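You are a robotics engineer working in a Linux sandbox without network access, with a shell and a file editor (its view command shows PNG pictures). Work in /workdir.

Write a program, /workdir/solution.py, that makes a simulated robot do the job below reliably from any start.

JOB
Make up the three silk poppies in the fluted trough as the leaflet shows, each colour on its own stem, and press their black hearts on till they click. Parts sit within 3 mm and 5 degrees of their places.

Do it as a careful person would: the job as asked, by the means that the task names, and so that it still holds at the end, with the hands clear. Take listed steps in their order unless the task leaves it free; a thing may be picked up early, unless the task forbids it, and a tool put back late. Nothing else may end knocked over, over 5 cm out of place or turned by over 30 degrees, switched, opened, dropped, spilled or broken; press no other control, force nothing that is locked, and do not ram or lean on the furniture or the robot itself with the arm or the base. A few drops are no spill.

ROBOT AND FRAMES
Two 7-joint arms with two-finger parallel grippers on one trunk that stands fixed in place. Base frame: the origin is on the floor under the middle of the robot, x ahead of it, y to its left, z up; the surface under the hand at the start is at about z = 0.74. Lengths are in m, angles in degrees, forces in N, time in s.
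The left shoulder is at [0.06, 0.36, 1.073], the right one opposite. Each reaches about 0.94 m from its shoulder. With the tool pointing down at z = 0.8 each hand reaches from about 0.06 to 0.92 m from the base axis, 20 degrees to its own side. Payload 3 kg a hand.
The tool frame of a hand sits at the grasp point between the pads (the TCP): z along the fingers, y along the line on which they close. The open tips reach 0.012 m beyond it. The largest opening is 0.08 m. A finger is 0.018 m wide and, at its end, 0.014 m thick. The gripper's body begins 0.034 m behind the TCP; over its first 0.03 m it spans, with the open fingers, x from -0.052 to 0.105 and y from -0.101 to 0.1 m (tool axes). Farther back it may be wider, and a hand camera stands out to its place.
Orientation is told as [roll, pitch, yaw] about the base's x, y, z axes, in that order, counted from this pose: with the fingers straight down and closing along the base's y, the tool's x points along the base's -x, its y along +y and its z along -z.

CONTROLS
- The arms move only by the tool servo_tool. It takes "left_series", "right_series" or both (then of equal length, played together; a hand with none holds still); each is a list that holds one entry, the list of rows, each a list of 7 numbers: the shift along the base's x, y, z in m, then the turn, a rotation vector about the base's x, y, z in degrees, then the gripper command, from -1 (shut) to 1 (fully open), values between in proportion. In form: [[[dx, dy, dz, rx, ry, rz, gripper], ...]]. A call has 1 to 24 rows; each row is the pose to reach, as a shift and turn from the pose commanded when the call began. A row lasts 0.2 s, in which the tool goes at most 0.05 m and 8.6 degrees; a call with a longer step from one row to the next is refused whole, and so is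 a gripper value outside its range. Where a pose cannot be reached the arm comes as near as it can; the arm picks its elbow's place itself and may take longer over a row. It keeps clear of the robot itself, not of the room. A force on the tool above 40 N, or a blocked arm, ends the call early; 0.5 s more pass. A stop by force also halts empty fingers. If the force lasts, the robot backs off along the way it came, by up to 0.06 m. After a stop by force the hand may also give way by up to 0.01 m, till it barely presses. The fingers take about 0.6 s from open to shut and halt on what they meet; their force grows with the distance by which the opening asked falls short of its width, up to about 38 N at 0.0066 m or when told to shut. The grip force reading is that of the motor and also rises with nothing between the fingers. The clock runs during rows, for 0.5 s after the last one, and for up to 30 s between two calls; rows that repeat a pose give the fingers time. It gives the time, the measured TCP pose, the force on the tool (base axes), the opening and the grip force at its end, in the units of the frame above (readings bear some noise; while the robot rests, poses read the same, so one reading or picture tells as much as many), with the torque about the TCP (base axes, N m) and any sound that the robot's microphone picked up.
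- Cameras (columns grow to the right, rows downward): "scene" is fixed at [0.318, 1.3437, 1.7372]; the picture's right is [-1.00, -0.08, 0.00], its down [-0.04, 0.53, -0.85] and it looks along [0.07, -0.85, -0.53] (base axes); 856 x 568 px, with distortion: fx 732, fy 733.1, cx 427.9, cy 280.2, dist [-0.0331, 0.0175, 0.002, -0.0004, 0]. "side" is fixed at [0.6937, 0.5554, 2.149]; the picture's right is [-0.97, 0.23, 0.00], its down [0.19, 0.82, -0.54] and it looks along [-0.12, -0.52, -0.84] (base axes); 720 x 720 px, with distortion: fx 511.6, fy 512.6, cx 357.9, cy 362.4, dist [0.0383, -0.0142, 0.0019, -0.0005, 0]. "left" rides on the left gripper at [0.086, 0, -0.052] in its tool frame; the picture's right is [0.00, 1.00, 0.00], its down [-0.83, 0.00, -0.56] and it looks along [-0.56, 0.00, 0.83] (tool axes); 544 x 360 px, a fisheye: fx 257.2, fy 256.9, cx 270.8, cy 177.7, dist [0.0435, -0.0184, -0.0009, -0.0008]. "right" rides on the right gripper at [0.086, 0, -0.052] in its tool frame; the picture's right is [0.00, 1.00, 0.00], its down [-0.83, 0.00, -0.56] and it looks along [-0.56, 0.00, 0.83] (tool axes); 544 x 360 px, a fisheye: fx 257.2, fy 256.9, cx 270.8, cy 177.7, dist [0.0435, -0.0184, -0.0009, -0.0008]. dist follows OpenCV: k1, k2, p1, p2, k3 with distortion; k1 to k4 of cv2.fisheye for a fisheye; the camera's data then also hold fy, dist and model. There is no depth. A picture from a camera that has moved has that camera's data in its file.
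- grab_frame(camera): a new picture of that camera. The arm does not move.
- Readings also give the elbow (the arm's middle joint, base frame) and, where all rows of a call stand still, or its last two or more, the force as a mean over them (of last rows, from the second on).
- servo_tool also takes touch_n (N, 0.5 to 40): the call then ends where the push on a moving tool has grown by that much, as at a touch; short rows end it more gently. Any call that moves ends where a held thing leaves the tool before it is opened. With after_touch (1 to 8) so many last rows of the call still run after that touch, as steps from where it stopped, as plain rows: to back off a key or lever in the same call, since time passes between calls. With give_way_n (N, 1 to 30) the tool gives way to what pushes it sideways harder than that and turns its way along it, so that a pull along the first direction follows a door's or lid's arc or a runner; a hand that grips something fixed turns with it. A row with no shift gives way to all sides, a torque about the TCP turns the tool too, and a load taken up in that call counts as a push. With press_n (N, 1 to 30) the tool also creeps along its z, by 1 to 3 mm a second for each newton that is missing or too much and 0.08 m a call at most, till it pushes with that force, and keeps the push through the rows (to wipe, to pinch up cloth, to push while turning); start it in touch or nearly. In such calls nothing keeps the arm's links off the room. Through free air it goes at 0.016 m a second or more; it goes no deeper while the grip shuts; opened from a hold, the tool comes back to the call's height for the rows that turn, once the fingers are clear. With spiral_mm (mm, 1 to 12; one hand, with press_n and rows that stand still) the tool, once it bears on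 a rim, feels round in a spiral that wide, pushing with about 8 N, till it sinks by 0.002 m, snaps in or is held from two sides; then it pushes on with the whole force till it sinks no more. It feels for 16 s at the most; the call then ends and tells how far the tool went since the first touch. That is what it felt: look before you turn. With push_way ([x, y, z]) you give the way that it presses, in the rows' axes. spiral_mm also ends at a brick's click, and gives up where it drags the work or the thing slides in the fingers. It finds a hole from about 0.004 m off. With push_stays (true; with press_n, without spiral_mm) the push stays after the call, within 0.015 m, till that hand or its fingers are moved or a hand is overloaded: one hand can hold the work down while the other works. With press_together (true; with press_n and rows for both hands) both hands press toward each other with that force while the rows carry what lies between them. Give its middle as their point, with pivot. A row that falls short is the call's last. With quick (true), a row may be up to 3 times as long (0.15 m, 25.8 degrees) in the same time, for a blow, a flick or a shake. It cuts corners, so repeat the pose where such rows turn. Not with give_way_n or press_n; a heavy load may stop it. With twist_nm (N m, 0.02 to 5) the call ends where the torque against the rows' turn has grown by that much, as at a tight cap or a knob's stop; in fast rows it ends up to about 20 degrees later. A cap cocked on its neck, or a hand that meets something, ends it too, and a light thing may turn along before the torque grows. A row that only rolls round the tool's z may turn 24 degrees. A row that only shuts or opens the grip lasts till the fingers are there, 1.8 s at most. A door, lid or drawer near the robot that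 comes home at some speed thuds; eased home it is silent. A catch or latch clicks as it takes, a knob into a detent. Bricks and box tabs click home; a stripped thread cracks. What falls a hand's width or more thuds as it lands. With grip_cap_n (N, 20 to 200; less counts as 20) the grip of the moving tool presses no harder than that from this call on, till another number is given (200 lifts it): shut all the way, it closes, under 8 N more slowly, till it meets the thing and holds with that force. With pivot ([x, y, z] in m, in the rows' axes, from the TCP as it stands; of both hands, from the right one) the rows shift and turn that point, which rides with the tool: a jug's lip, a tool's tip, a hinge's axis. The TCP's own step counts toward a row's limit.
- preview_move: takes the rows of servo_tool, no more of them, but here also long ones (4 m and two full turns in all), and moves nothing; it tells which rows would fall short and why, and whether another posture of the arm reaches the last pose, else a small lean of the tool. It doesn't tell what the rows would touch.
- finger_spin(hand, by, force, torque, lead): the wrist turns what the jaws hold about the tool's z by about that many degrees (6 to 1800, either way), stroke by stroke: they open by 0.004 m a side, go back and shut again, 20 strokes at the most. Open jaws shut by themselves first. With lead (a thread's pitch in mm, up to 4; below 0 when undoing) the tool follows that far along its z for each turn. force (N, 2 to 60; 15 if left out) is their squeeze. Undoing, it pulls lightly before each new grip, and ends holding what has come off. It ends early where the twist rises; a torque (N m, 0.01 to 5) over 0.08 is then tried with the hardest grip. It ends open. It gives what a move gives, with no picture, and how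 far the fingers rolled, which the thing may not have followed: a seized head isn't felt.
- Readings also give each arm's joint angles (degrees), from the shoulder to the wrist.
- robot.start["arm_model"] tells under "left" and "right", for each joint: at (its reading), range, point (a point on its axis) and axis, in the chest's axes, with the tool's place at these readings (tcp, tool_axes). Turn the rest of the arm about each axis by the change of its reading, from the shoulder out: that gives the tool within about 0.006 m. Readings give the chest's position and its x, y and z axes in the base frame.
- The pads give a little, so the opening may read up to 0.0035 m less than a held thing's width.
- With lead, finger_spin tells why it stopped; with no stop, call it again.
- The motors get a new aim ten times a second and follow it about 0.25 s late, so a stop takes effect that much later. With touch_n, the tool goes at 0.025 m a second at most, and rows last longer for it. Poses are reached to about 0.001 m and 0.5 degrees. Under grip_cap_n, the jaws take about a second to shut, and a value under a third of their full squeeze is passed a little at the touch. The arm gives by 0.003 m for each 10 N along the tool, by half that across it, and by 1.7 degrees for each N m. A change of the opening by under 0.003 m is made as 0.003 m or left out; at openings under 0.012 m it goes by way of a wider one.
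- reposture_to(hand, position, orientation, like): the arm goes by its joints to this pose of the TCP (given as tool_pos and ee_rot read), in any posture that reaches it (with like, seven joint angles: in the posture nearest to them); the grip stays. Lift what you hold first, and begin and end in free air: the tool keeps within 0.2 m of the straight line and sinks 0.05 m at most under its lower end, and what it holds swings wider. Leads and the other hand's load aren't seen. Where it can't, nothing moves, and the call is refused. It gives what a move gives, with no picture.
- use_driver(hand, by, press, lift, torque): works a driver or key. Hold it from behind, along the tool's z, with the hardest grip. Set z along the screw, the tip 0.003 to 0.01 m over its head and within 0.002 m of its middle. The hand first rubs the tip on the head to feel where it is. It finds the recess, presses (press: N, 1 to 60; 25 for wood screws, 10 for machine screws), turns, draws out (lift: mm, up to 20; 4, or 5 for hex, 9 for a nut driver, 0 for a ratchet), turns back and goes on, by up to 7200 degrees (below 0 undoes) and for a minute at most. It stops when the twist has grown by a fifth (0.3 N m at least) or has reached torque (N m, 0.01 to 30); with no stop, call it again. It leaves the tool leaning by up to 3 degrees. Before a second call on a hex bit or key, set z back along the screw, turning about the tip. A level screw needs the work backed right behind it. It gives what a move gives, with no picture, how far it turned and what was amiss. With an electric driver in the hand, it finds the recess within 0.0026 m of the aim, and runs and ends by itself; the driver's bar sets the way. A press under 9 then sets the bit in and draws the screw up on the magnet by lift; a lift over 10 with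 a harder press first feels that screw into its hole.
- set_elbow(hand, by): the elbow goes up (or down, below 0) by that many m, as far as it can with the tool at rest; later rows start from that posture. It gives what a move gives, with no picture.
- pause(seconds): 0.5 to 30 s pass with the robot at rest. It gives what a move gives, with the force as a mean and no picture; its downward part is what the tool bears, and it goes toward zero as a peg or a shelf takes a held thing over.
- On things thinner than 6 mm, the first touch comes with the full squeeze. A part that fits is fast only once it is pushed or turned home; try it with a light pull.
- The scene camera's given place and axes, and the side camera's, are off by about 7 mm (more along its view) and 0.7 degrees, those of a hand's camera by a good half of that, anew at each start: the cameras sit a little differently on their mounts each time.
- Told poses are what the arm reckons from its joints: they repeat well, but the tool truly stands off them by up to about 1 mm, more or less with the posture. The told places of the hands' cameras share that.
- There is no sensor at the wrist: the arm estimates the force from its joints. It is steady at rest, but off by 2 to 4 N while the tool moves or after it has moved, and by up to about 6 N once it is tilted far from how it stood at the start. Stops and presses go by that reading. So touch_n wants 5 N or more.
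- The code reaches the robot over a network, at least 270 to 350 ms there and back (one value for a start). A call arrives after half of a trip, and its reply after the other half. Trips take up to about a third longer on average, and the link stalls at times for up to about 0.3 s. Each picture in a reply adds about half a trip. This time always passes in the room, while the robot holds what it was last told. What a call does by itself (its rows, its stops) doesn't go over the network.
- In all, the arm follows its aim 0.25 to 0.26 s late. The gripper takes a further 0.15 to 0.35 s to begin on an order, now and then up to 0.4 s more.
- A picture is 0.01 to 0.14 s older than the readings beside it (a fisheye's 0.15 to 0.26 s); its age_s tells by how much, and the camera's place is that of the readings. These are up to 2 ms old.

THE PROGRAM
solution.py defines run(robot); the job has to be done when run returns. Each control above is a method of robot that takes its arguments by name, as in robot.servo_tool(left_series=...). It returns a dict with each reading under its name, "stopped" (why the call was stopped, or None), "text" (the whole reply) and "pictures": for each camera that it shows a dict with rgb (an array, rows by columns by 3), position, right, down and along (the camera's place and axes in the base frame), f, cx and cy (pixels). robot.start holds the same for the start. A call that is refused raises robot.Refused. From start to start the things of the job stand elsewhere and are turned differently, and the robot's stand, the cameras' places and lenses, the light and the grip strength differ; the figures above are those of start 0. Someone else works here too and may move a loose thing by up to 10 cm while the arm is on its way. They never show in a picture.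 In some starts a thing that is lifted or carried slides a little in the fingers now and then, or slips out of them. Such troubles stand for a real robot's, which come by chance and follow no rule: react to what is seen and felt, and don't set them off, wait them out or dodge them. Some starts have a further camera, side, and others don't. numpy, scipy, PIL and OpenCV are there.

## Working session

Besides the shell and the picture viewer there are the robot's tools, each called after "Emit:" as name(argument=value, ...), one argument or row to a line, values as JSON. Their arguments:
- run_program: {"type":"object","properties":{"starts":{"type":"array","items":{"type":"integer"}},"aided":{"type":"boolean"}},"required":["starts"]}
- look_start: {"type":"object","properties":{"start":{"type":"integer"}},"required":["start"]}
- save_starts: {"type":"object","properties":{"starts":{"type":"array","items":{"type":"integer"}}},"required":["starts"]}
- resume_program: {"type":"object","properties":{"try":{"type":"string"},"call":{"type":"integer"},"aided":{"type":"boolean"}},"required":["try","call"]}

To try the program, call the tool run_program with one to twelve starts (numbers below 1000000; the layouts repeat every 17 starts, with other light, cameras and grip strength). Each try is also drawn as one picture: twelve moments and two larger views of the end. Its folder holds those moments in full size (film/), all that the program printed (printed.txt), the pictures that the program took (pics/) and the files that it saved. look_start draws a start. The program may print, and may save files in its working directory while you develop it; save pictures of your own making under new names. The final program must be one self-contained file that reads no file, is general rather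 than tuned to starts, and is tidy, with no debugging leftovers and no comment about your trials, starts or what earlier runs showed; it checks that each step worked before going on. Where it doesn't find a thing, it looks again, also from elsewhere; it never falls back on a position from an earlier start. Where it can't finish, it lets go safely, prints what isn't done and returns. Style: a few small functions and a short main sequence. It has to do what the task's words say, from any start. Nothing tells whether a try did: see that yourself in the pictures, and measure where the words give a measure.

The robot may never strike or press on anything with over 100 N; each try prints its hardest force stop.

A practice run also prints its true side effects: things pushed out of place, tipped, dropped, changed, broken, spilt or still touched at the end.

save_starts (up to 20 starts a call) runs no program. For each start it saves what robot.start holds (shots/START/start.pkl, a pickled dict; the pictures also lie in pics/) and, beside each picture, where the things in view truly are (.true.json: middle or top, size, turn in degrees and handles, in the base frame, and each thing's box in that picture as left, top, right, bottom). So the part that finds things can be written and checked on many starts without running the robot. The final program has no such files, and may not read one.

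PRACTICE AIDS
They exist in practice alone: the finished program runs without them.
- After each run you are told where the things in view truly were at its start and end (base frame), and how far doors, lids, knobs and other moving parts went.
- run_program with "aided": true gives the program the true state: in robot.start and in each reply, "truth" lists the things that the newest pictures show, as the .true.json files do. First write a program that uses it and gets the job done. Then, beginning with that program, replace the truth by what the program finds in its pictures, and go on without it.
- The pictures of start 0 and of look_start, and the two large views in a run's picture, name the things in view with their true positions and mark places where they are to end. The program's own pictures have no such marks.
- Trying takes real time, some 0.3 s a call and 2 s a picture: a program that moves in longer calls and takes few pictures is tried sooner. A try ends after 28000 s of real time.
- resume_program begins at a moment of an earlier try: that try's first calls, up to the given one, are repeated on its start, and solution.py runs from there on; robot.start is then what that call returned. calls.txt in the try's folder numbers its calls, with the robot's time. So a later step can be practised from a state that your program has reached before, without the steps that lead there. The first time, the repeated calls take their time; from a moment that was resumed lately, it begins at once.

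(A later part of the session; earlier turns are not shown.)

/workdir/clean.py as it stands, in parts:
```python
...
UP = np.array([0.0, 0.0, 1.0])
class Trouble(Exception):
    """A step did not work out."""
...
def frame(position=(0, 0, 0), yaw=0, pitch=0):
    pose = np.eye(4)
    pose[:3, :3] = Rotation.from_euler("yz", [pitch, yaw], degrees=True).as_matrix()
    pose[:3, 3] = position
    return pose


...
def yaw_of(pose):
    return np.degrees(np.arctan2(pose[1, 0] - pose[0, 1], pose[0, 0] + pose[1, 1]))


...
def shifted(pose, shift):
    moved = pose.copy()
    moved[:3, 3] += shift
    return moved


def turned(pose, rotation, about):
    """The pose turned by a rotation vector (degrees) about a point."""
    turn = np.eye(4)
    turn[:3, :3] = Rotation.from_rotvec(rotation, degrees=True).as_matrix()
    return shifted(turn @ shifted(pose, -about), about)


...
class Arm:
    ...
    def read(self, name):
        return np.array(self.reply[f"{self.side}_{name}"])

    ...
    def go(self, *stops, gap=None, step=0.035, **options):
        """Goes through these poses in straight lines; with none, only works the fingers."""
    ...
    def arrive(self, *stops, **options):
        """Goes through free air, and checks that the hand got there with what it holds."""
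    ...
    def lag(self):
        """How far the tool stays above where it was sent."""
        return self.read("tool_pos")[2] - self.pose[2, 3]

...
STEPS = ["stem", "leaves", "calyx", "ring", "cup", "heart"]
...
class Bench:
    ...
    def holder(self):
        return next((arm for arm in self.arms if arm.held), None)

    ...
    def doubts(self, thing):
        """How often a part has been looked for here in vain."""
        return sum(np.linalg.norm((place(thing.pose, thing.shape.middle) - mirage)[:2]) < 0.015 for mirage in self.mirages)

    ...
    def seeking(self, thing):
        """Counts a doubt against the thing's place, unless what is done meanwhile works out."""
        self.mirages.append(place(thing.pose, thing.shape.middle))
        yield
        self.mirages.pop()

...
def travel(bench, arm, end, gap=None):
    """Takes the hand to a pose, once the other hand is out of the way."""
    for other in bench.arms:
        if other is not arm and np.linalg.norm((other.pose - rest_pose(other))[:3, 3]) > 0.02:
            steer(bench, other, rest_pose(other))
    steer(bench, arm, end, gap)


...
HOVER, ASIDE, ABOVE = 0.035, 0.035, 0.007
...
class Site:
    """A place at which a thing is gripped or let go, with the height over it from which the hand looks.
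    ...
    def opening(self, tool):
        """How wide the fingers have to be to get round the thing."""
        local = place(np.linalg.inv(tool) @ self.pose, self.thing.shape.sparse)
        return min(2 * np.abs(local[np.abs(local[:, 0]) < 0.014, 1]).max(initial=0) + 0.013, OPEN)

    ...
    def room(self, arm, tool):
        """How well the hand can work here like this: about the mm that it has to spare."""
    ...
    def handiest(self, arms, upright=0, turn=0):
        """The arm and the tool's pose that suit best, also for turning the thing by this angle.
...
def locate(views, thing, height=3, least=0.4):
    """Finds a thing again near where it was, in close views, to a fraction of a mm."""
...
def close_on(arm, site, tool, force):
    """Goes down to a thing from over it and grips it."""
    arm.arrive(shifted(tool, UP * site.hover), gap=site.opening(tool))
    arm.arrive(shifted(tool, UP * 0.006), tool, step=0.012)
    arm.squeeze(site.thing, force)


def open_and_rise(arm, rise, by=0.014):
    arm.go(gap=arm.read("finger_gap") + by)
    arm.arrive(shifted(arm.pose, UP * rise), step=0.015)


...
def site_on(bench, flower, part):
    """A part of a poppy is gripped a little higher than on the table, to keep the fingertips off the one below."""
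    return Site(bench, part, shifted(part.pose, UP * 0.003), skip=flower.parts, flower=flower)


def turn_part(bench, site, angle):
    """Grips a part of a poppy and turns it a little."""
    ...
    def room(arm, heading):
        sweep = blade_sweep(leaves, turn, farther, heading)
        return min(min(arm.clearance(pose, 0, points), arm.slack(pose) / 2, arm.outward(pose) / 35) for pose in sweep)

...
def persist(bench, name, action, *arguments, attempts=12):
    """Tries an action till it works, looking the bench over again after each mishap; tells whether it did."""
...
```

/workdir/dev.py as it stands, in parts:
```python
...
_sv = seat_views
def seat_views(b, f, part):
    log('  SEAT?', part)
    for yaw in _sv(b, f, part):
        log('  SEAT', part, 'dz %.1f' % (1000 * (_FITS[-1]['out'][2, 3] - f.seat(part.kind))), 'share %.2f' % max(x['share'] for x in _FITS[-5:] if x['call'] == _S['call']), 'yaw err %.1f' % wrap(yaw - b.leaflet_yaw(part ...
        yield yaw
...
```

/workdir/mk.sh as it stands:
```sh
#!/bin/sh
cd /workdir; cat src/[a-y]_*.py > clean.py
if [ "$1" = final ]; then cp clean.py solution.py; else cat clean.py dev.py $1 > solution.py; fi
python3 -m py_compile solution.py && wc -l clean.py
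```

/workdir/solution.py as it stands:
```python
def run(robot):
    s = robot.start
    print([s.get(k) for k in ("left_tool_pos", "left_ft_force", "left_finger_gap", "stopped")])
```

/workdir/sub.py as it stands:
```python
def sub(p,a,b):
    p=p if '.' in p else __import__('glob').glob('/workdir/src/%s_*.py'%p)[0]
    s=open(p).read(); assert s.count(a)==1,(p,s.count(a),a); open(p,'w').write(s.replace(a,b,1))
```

```bash
cd /workdir && python3 - <<'EOF'
from sub import sub
sub('h', 'enough = depth - 0.0025 if', 'enough = depth - 0.0013 if')
sub('h', '''        with bench.seeking(thing):
            seen = locate(views, thing, least=0.25 if thing.upset else 0.4)
''', '''        least = 0.25 if thing.upset or bench.doubts(thing) else 0.4
        with bench.seeking(thing):
            seen = locate(views, thing, least=least)
''')
sub('h', '''def seat_views(bench, flower, part):
    """Looks from one height after another whether the part sits where it belongs; if so, yields how it is turned."""
    seat = frame((*part.pose[:2, 3], flower.seat(part.kind)), yaw_of(part.pose))
''', '''def seat_views(bench, flower, part, kind):
    """Looks from one height after another whether the part sits in the seat for this kind; if so, yields how it is turned."""
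    seat = frame((*part.pose[:2, 3], flower.seat(kind)), yaw_of(part.pose))
''')
sub('h', '''def find_turn(bench, flower, part):''', '''def sits(bench, flower, part, kind):
    return next(seat_views(bench, flower, part, kind), None) is not None


def find_turn(bench, flower, part):''')
sub('h', 'for yaw in seat_views(bench, flower, part):', 'for yaw in seat_views(bench, flower, part, part.kind):')
sub('h', '''def turn_part(bench, site, angle):
    """Grips a part of a poppy and turns it a little."""
    arm, tool = site.handiest(bench.arms, upright=0.2, turn=angle)
    end = turned(tool, UP * angle, site.pose[:3, 3])
    if min(site.room(arm, tool), site.room(arm, end)) < 1:
        raise Trouble(f"there is no room to turn the {site.thing}")
    travel(bench, arm, shifted(tool, UP * site.hover), site.opening(tool))
    close_on(arm, site, tool, 20)
    arm.go(end)
    open_and_rise(arm, site.hover)
''', '''def turn_part(bench, site, angle):
    """Grips a part of a poppy and turns it a little; returns the arm."""
    arm, tool = site.handiest(bench.arms, upright=0.2, turn=angle)
    end = turned(tool, UP * angle, site.pose[:3, 3])
    if min(site.room(arm, tool), site.room(arm, end)) < 1:
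        raise Trouble(f"there is no room to grip the {site.thing}")
    travel(bench, arm, shifted(tool, UP * site.hover), site.opening(tool))
    close_on(arm, site, tool, 20)
    arm.go(end)
    return arm


def lift_off(bench, flower, part):
    """Takes a part off its stem again, to be gripped anew on the table."""
    arm = turn_part(bench, Site(bench, part, part.pose, skip=flower.parts, flower=flower), 0)
    arm.held, arm.grip, arm.sag, arm.doubt = part, np.linalg.inv(arm.pose) @ part.pose, 0, True
    arm.arrive(shifted(arm.pose, UP * HOVER), step=0.01)
''')
sub('j', '''        turn_part(bench, site_on(bench, flower, flower.parts[0] if part.kind == "leaves" else part), np.clip(turn, -30, 30))
''', '''        site = site_on(bench, flower, flower.parts[0] if part.kind == "leaves" else part)
        open_and_rise(turn_part(bench, site, np.clip(turn, -30, 30)), site.hover)
''')
sub('j', '''    """Brings a part to its place, and looks whether it has stayed there."""''',
 '''    """Brings a part to its place, and looks whether it has got there. Leaves can get caught on the calyx's seat."""''')
sub('j', '''    if next(seat_views(bench, flower, flower.parts[-1]), None) is None:
        flower.parts.pop().upset = True
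        raise Trouble("it has not stayed in its place")
''', '''    part = flower.parts[-1]
    if not sits(bench, flower, part, part.kind):
        if step == "leaves" and sits(bench, flower, part, "calyx"):
            lift_off(bench, flower, part)
        flower.parts.pop().upset = not bench.holder()
        raise Trouble("it is not in its place")
''')
EOF
sed -i 's/^def seat_views(b, f, part):/def seat_views(b, f, part, kind):/; s/for yaw in _sv(b, f, part):/for yaw in _sv(b, f, part, kind):/' dev.py
cat > x9.py <<'EOF'
_peck = peck; _P = dict(n=0)
def peck(arm, tool, depth, offsets):
    if arm.held.kind == 'leaves' and _P['n'] % 2 == 0:
        _P['n'] += 1
        for off in [(0, 0), (0.9, 0), (-0.9, 0), (0, 0.9), (0, -0.9)]:
            start = shifted(tool, np.array([*off, 0]) / 1000)
            arm.arrive(shifted(start, UP * 0.004)); arm.go(shifted(start, -UP * 0.0045), step=0.004)
            if arm.lag() < 0.0022:
                arm.go(shifted(start, -UP * depth), step=0.005, touch_n=9)
                if start[2, 3] - arm.read('tool_pos')[2] < depth - 0.0013: _S['pecks'].append('<PERCH>'); return True
            arm.go(shifted(start, UP * 0.004))
    ok = _peck(arm, tool, depth, offsets)
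    if ok and arm.held.kind == 'leaves': _P['n'] += 1
    return ok
def assemble(bench):
    for step, flower in itertools.product(STEPS[:2], bench.flowers):
        if not persist(bench, f"{step} {flower.colour}", mount, flower, step, attempts=4): break
EOF
./mk.sh x9.py
```

```text
1688 clean.py
```

Emit:
run_program(
  starts=[420,414,419],
  aided=true,
)

```text
start 420: the program ran to its end; ended at 852 s after 471 calls; force stops 0; side effects: none; picture: runs/057_start420/film.png
truly, at the start (base frame, m): fluted trough middle [0.759, -0.05, 0.767], turned -114.0 degrees; short stem middle [0.86, 0.198, 0.812], turned -90.0 degrees; leaf pair middle [0.815, 0.145, 0.748], turned -63.0 degrees; flower calyx middle [0.626, 0.092, 0.744], turned -37.0 degrees; wide petal ring middle [0.785, -0.328, 0.748], turned -75.0 degrees; small petal cup middle [0.606, -0.428, 0.751], turned -41.0 degrees; long stem middle [0.86, 0.299, 0.842], turned -90.0 degrees; leaf pair middle [0.747, 0.178, 0.748], turned -54.0 degrees; flower calyx middle [0.676, 0.233, 0.744], turned -50.0 degrees; wide petal ring middle [0.78, -0.43, 0.748], turned -12.0 degrees; small petal cup middle [0.61, -0.242, 0.751], turned -12.0 degrees; medium stem middle [0.86, 0.247, 0.827], turned -90.0 degrees; leaf pair middle [0.662, 0.385, 0.748], turned 33.0 degrees; flower calyx middle [0.619, 0.32, 0.744], turned 7.0 degrees; wide petal ring middle [0.76, -0.232, 0.748], turned -6.0 degrees; small petal cup middle [0.696, -0.317, 0.751], turned -22.0 degrees
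truly, at the end (base frame, m): fluted trough middle [0.759, -0.05, 0.767], turned -114.0 degrees; short stem middle [0.794, 0.027, 0.826], turned -137.0 degrees; leaf pair middle [0.794, 0.027, 0.83], turned -92.0 degrees; flower calyx middle [0.626, 0.092, 0.744], turned -37.0 degrees; wide petal ring middle [0.785, -0.328, 0.748], turned -75.0 degrees; small petal cup middle [0.606, -0.428, 0.751], turned -41.0 degrees; long stem middle [0.759, -0.05, 0.856], turned -112.0 degrees; leaf pair middle [0.758, -0.05, 0.854], turned -106.0 degrees; flower calyx middle [0.676, 0.233, 0.744], turned -50.0 degrees; wide petal ring middle [0.78, -0.43, 0.748], turned -12.0 degrees; small petal cup middle [0.61, -0.242, 0.751], turned -12.0 degrees; medium stem middle [0.724, -0.127, 0.841], turned 170.0 degrees; leaf pair middle [0.723, -0.127, 0.842], turned -91.0 degrees; wide petal ring middle [0.76, -0.232, 0.748], turned -6.0 degrees; small petal cup middle [0.696, -0.317, 0.751], turned -22.0 degrees; flower heart middle [0.597, 0.159, 0.75], turned -78.0 degrees
[160] leaves blue: it is not in its place
[262] leaves cream: it is not in its place
[411] leaves red: it is not in its place
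JUDGE b:-2?? c:-17?? r:-3??
calls 471 sim 850.9 real 831 me lo sh <PERCH> T0 _ le(0.7,0) <PERCH> T0 _ leX le _ <PERCH> T0 _ le(-0.4,-0.6)

start 414: the program ran to its end; ended at 714 s after 426 calls; force stops 0; side effects: none; picture: runs/057_start414/film.png
truly, at the start (base frame, m): fluted trough middle [0.782, -0.044, 0.767], turned -91.0 degrees; short stem middle [0.86, 0.198, 0.812], turned -90.0 degrees; leaf pair middle [0.794, 0.134, 0.748], turned -91.0 degrees; flower calyx middle [0.714, 0.056, 0.744], turned -87.0 degrees; wide petal ring middle [0.829, -0.309, 0.748], turned -79.0 degrees; small petal cup middle [0.609, -0.425, 0.751], turned -86.0 degrees; long stem middle [0.86, 0.299, 0.842], turned -90.0 degrees; leaf pair middle [0.804, 0.249, 0.748], turned -64.0 degrees; flower calyx middle [0.715, 0.231, 0.744], turned -60.0 degrees; wide petal ring middle [0.897, -0.43, 0.748], turned -33.0 degrees; small petal cup middle [0.615, -0.184, 0.751], turned -51.0 degrees; medium stem middle [0.86, 0.247, 0.827], turned -90.0 degrees; leaf pair middle [0.787, 0.397, 0.748], turned 4.0 degrees; flower calyx middle [0.594, 0.176, 0.744], turned -10.0 degrees; wide petal ring middle [0.811, -0.212, 0.748], turned -3.0 degrees; small petal cup middle [0.653, -0.262, 0.751], turned -13.0 degrees
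truly, at the end (base frame, m): fluted trough middle [0.782, -0.044, 0.767], turned -91.0 degrees; short stem middle [0.783, 0.042, 0.826], turned -114.0 degrees; leaf pair middle [0.781, -0.044, 0.854], turned -67.0 degrees; flower calyx middle [0.714, 0.056, 0.744], turned -87.0 degrees; wide petal ring middle [0.829, -0.309, 0.748], turned -79.0 degrees; small petal cup middle [0.609, -0.425, 0.751], turned -86.0 degrees; long stem middle [0.782, -0.044, 0.856], turned -106.0 degrees; leaf pair middle [0.783, 0.042, 0.83], turned -62.0 degrees; flower calyx middle [0.715, 0.231, 0.744], turned -60.0 degrees; wide petal ring middle [0.897, -0.43, 0.748], turned -33.0 degrees; small petal cup middle [0.615, -0.184, 0.751], turned -51.0 degrees; medium stem middle [0.781, -0.128, 0.841], turned 169.0 degrees; leaf pair middle [0.781, -0.128, 0.842], turned 114.0 degrees; flower calyx middle [0.594, 0.176, 0.744], turned -10.0 degrees; wide petal ring middle [0.811, -0.212, 0.748], turned -3.0 degrees; small petal cup middle [0.653, -0.262, 0.751], turned -13.0 degrees
[107] stem cream: the left arm fell short
[238] leaves blue: it is not in its place
[332] leaves cream: it is not in its place
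JUDGE b:+0?? c:-1?? r:+4??
calls 426 sim 713.3 real 718 me loX loX loX lo lo sh <PERCH> T0 _ le <PERCH> T0 _ le(0.4,-0.6) <PERCH>

start 419: the program ran to its end; ended at 526 s after 302 calls; force stops 0; side effects: none; picture: runs/057_start419/film.png
truly, at the start (base frame, m): fluted trough middle [0.725, -0.049, 0.767], turned -79.0 degrees; short stem middle [0.86, 0.198, 0.812], turned -90.0 degrees; leaf pair middle [0.757, 0.166, 0.748], turned -80.0 degrees; flower calyx middle [0.611, 0.113, 0.744], turned -100.0 degrees; wide petal ring middle [0.754, -0.317, 0.748], turned -89.0 degrees; small petal cup middle [0.584, -0.414, 0.751], turned -53.0 degrees; long stem middle [0.86, 0.299, 0.842], turned -90.0 degrees; leaf pair middle [0.772, 0.251, 0.748], turned -27.0 degrees; flower calyx middle [0.658, 0.138, 0.744], turned -55.0 degrees; wide petal ring middle [0.812, -0.432, 0.748], turned -48.0 degrees; small petal cup middle [0.596, -0.16, 0.751], turned -67.0 degrees; medium stem middle [0.86, 0.247, 0.827], turned -90.0 degrees; leaf pair middle [0.682, 0.392, 0.748], turned 34.0 degrees; flower calyx middle [0.639, 0.316, 0.744], turned 3.0 degrees; wide petal ring middle [0.801, -0.235, 0.748], turned -21.0 degrees; small petal cup middle [0.712, -0.245, 0.751], turned 15.0 degrees
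truly, at the end (base frame, m): fluted trough middle [0.725, -0.049, 0.767], turned -79.0 degrees; short stem middle [0.709, 0.035, 0.826], turned -106.0 degrees; leaf pair middle [0.709, 0.035, 0.83], turned -54.0 degrees; flower calyx middle [0.611, 0.113, 0.744], turned -100.0 degrees; wide petal ring middle [0.754, -0.317, 0.748], turned -89.0 degrees; small petal cup middle [0.584, -0.414, 0.751], turned -53.0 degrees; long stem middle [0.725, -0.049, 0.856], turned -113.0 degrees; leaf pair middle [0.725, -0.049, 0.854], turned -53.0 degrees; flower calyx middle [0.658, 0.138, 0.744], turned -55.0 degrees; wide petal ring middle [0.812, -0.432, 0.748], turned -48.0 degrees; small petal cup middle [0.596, -0.16, 0.751], turned -67.0 degrees; medium stem middle [0.741, -0.132, 0.841], turned 170.0 degrees; leaf pair middle [0.741, -0.132, 0.842], turned -53.0 degrees; flower calyx middle [0.639, 0.316, 0.744], turned 3.0 degrees; wide petal ring middle [0.801, -0.235, 0.748], turned -21.0 degrees; small petal cup middle [0.712, -0.245, 0.751], turned 15.0 degrees
[185] leaves blue: it is not in its place
JUDGE b:+1?? c:+1?? r:+0??
calls 302 sim 525.1 real 514 me loX loX lo(1.2,0) sh <PERCH> T0 _ le(0.7,0) <PERCH> le(-0.7,0)
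```

```bash
cd /workdir && awk -F'[][ ]' '$2>=44 && $2<=135' runs/057_start414/log.txt | cut -c1-170; echo; awk -F'[][ ]' '$2>=44 && $2<=105' runs/057_start419/log.txt | cut -c1-170
```

```text
[46 86s]   SEAT green medium stem dz -1.9 share 0.74 yaw err 0.0
[46 86s] PICK green long stem left [860.7, 301.0, 744.0] y0.0 l2.0 h-4 t15 room 24 score 30.1
[53 99s]   locate green long stem 3 [860.5, 302.2, 744.2] y-0.0 l2.0 d [-0.2, 1.3, 0.3] share 0.78
[57 105s]   grip green long stem 1 [1.6, 4.7, -164.7] rot[1.7, -0.6, 4.1] d [2.2, 0.0, -0.0] share 0.92 gap 6.1 sag 0.6
[58 107s]  DROP [780.5, -43.2, 758.0] y-20.0 l0.0 h-24 t14 room 23
[60 111s]   grip green long stem 1 [-1.4, -0.3, -164.8] rot[-0.1, 0.3, 4.1] d [-2.0, -5.0, -0.1] share 0.77 gap 5.9 sag 0.2
[66 118s]   grip green long stem 4 [-1.1, -0.3, -164.5] rot[-0.1, -0.4, 4.1] d [-0.1, 0.0, 0.3] share 0.85 gap 5.9 sag 0.2
[66 118s]   locate white eyelet 3 [781.8, -43.2, 792.4] y0.0 l0.0 d [1.2, -0.1, -0.1] share 1.00
[68 120s]   grip green long stem 5 [-1.1, -0.3, -164.2] rot[-0.1, -1.4, 4.1] d [-0.0, -0.0, 0.3] share 0.83 gap 5.9 sag 0.2
[68 120s]   locate white eyelet 4 [781.8, -43.3, 792.4] y0.0 l0.0 d [1.3, -0.2, -0.1] share 0.98
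[70 124s]    lag 4.0 F [1.4, -0.9, 8.9]
[71 125s]   PECK green long stem None
[73 127s]   grip green long stem 1 [-6.3, -0.5, -164.1] rot[-0.1, 0.4, 4.1] d [-0.9, -0.2, 0.1] share 0.78 gap 6.2 sag 0.2
[79 133s]   grip green long stem 4 [-5.0, -0.3, -163.6] rot[0.0, -1.7, 4.1] d [-0.1, 0.2, 0.5] share 0.85 gap 6.2 sag 0.2
[79 133s]   locate white eyelet 3 [781.9, -43.2, 792.4] y0.0 l0.0 d [1.4, 0.0, -0.1] share 1.00
[81 136s]   grip green long stem 5 [-12.7, -0.5, -156.4] rot[-0.0, 0.7, 4.1] d [-2.8, -0.2, 7.0] share 0.83 gap 6.2 sag 0.2
[81 136s]   locate white eyelet 4 [782.0, -43.2, 792.4] y0.0 l0.0 d [1.4, -0.1, -0.1] share 0.99
[83 139s]    lag 0.1 F [0.1, -1.5, -0.2]
[84 141s]    ! stopped in row 4 (left hand): the force on the tool changed by as much as was asked; the commanded pose now lies on the row's line, as far along as the too
[85 142s]   PECK green long stem None
[87 144s]   grip green long stem 1 [3.5, 0.8, -156.5] rot[0.4, -2.1, 4.1] d [14.5, 1.4, 0.1] share 0.68 gap 6.2 sag 0.2
[93 150s]   grip green long stem 4 [0.7, 0.9, -162.3] rot[0.3, -1.1, 4.1] d [2.6, 0.1, -5.8] share 0.83 gap 6.2 sag 0.2
[93 150s]   locate white eyelet 3 [781.9, -43.3, 792.4] y0.0 l0.0 d [1.4, -0.1, -0.1] share 1.00
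[95 153s]   grip green long stem 5 [-2.0, 0.9, -162.4] rot[0.3, -0.5, 4.1] d [-0.0, -0.0, -0.1] share 0.82 gap 6.2 sag 0.2
[95 153s]   locate white eyelet 4 [781.8, -43.3, 792.4] y0.0 l0.0 d [1.3, -0.1, -0.1] share 0.99
[97 157s]    lag 6.2 F [1.5, -1.4, 8.8]
[98 158s]   PECK green long stem None
[100 160s]   grip green long stem 1 [-4.0, 0.1, -162.4] rot[0.1, 0.1, 4.1] d [-0.1, -0.8, -0.1] share 0.78 gap 6.2 sag 0.2
[106 167s]   grip green long stem 4 [-3.8, 0.1, -162.5] rot[0.1, -1.0, 4.1] d [0.1, 0.0, -0.1] share 0.82 gap 6.2 sag 0.2
[106 167s]   locate white eyelet 3 [781.6, -43.2, 792.5] y0.0 l0.0 d [1.1, -0.0, -0.0] share 1.00
[107 170s] PRINT stem cream: the left arm fell short
[115 185s] SURVEY trough [780.5, -43.2, 740.0] y-91.0 l0.0 | green long stem [860.5, 302.2, 744.0] y-0.0 l2.0; green short stem [859.4, 197.1, 743.7] y0.0 l0.1; green lea
[115 185s]  DROP [782.0, 41.8, 758.0] y-20.0 l0.0 h-24 t8 room 23
[118 193s]   grip green long stem 1 [-6.9, -0.5, -162.4] rot[-0.0, 0.2, 4.1] d [0.1, -0.5, -0.0] share 0.80 gap 6.2 sag 0.2
[124 200s]   grip green long stem 4 [-7.8, -0.5, -158.7] rot[-0.1, 0.6, 4.1] d [-1.4, -0.0, 3.7] share 0.86 gap 6.2 sag 0.2
[124 200s]   locate white eyelet 3 [782.7, 41.7, 792.4] y0.0 l0.0 d [0.7, -0.2, -0.1] share 1.00
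[126 203s]   grip green long stem 5 [-6.3, -0.5, -158.6] rot[-0.1, 0.1, 4.1] d [-0.1, -0.0, 0.3] share 0.86 gap 6.2 sag 0.2
[126 203s]   locate white eyelet 4 [782.8, 41.7, 792.4] y0.0 l0.0 d [0.7, -0.1, -0.1] share 1.00
[128 207s]    lag -0.3 F [0.3, -0.5, 1.5]
[129 209s]    ! stopped in row 6 (left hand): the force on the tool changed by as much as was asked; the commanded pose now lies on the row's line, as far along as the to
[129 209s]   PECK green long stem (0.0, 0.0)
[131 212s] PICK green long stem left [782.8, 41.3, 769.6] y-20.0 l0.1 h-24 t15 room 24 score 30.1

[46 83s]   SEAT green medium stem dz -0.3 share 0.79 yaw err 0.1
[46 83s] PICK green long stem left [859.5, 301.6, 743.7] y0.0 l1.7 h-4 t15 room 24 score 30.1
[53 97s]   locate green long stem 3 [861.0, 301.8, 743.7] y-0.0 l2.0 d [1.4, 0.2, -0.0] share 0.92
[57 102s]   grip green long stem 1 [-0.1, 3.3, -164.9] rot[1.2, -0.0, 4.2] d [1.9, -1.3, 0.1] share 0.91 gap 5.9 sag 0.4
[58 104s]  DROP [724.4, -49.4, 758.0] y-28.0 l0.0 h-32 t15 room 24
[60 109s]   grip green long stem 1 [-1.3, -0.1, -164.8] rot[-0.0, 0.4, 4.2] d [-1.6, -3.4, 0.0] share 0.70 gap 5.9 sag -0.2
[66 115s]   grip green long stem 4 [1.0, -0.2, -164.6] rot[-0.1, -0.7, 4.2] d [-0.1, -0.1, 0.2] share 0.81 gap 5.9 sag -0.2
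[66 115s]   locate white eyelet 3 [725.1, -48.6, 792.5] y0.0 l0.0 d [0.7, 0.8, -0.0] share 0.82
[68 118s]   grip green long stem 5 [-0.9, -0.2, -164.4] rot[-0.1, -0.4, 4.2] d [-0.1, 0.0, 0.2] share 0.80 gap 5.9 sag -0.2
[68 118s]   locate white eyelet 4 [725.1, -48.9, 792.5] y0.0 l0.0 d [0.7, 0.5, -0.0] share 0.84
[70 122s]    lag 4.3 F [1.0, 0.3, 5.4]
[71 123s]   PECK green long stem None
[73 124s]   grip green long stem 1 [-3.2, -0.3, -164.3] rot[-0.1, 0.4, 4.2] d [-0.4, -0.1, 0.1] share 0.78 gap 5.9 sag -0.2
[79 131s]   grip green long stem 4 [-2.6, -0.3, -164.1] rot[-0.1, -0.4, 4.2] d [-0.2, -0.0, 0.3] share 0.81 gap 5.9 sag -0.2
[79 131s]   locate white eyelet 3 [725.1, -48.8, 792.5] y0.0 l0.0 d [0.7, 0.6, -0.0] share 1.00
[81 134s]   grip green long stem 5 [-4.0, -0.3, -163.7] rot[-0.1, -1.1, 4.2] d [-0.1, -0.0, 0.4] share 0.82 gap 5.9 sag -0.2
[81 134s]   locate white eyelet 4 [725.1, -48.8, 792.5] y0.0 l0.0 d [0.7, 0.7, -0.0] share 0.99
[83 138s]    lag 4.9 F [-0.4, -1.5, 5.7]
[84 138s]   PECK green long stem None
[86 140s]   grip green long stem 1 [-7.8, -0.3, -163.6] rot[-0.2, 0.3, 4.2] d [-0.9, 0.0, 0.0] share 0.77 gap 5.9 sag -0.2
[92 146s]   grip green long stem 4 [-7.3, -0.3, -163.2] rot[-0.1, -0.0, 4.2] d [-0.1, 0.1, 0.4] share 0.78 gap 5.9 sag -0.2
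[92 146s]   locate white eyelet 3 [725.5, -48.7, 792.4] y0.0 l0.0 d [1.1, 0.7, -0.1] share 0.84
[94 149s]   grip green long stem 5 [-7.5, -0.3, -162.7] rot[-0.1, -0.4, 4.2] d [-0.3, 0.0, 0.5] share 0.77 gap 5.9 sag -0.2
[94 149s]   locate white eyelet 4 [725.5, -48.7, 792.4] y0.0 l0.0 d [1.1, 0.7, -0.1] share 0.87
[96 153s]    lag 0.3 F [0.1, -0.5, 0.8]
[97 155s]    ! stopped in row 6 (left hand): the force on the tool changed by as much as was asked; the commanded pose now lies on the row's line, as far along as the too
[97 155s]   PECK green long stem (1.2, 0.0)
[99 158s]   SEAT? green long stem
[103 163s]   SEAT green long stem dz -1.0 share 0.77 yaw err 0.3
[103 163s] PICK green short stem left [860.4, 197.5, 743.4] y0.0 l0.5 h-12 t15 room 24 score 30.1
```

```bash
cd /workdir && for r in runs/0{47,52,54,57,50,51}_start*; do tail -1 $r/printed.txt | grep -oE "\b(me|lo|sh)(X|\([^)]*\))?( |$)" | tr -d '\n'; echo " <- ${r#runs/}"; done | awk 'NF>5'; for r in runs/0{47,52}_start*; do tail -1 $r/printed.txt | grep -oE "\b(le|ca|ri|cu|he)(X|\([^)]*\))? "; done | sort | uniq -c | sort -k2 | awk '{printf "%s:%s ", $2, $1}'
```

```text
me lo shX shX shX sh(-0.6,-1)  <- 047_start371
meX meX me(1.2,0) lo sh  <- 047_start372
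me loX lo(-1.2,0) sh  <- 047_start373
me lo shX shX sh(1.2,0)  <- 047_start374
me me lo sh  <- 047_start375
me me lo shX shX sh(1.2,0)  <- 047_start378
me loX lo(-1.2,0) sh  <- 047_start380
me me lo sh  <- 052_start409
me loX loX loX lo lo sh  <- 057_start414
me loX loX lo(1.2,0) sh  <- 057_start419
me loX loX loX lo(-0.6,-1) sh <- 050_start383
me loX lo(-1.2,0) sh <- 050_start389
me loX loX loX loX lo lo sh  <- 051_start391
me me lo sh  <- 051_start392
meX me(-1.2,0) lo sh  <- 051_start396
ca:56 ca(-1.2,0):9 ca(1.2,0):3 cu:55 cu(-1.2,0):3 cu(1.2,0):4 cu(2.4,0):3 cu(3,-1):1 cuX:12 he:53 he(-1.2,0):7 he(-2.4,0):1 he(1.2,0):4 heX:4 le:23 le(-0.4,-0.6):1 le(-0.4,0.6):4 le(-0.7,0):17 le(-0.7,1.3):1 le(-1.1,0.6):1 le(-1.5,0):6 le(0.4,-0.6):1 le(0.4,0.6):3 le(0.7,0):10 le(1.1,0.6):2 leX:25 ri:55 ri(-1.2,0):4 ri(1.2,0):7 riX:3 
```

```bash
cd /workdir && ./mk.sh final && cp solution.py bak/final_058.py && rm -rf bak/src_ctx13 && cp -r src bak/src_ctx13 && awk '{ if (length($0) > 125) print NR": "length($0) }' clean.py
```

```text
1688 clean.py
1427: 126
```

```bash
cd /workdir && python3 - <<'EOF'
from sub import sub
sub('h', 'whether the part sits in the seat for this kind; if so, yields how it is turned."""', 'whether the part is in this kind\'s seat; if so, yields how it is turned."""')
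EOF
./mk.sh final && cp solution.py bak/final_058.py && cp src/* bak/src_ctx13/ && awk '{ if (length($0) > 125) print NR": "length($0) }' clean.py
```

```text
1688 clean.py
```

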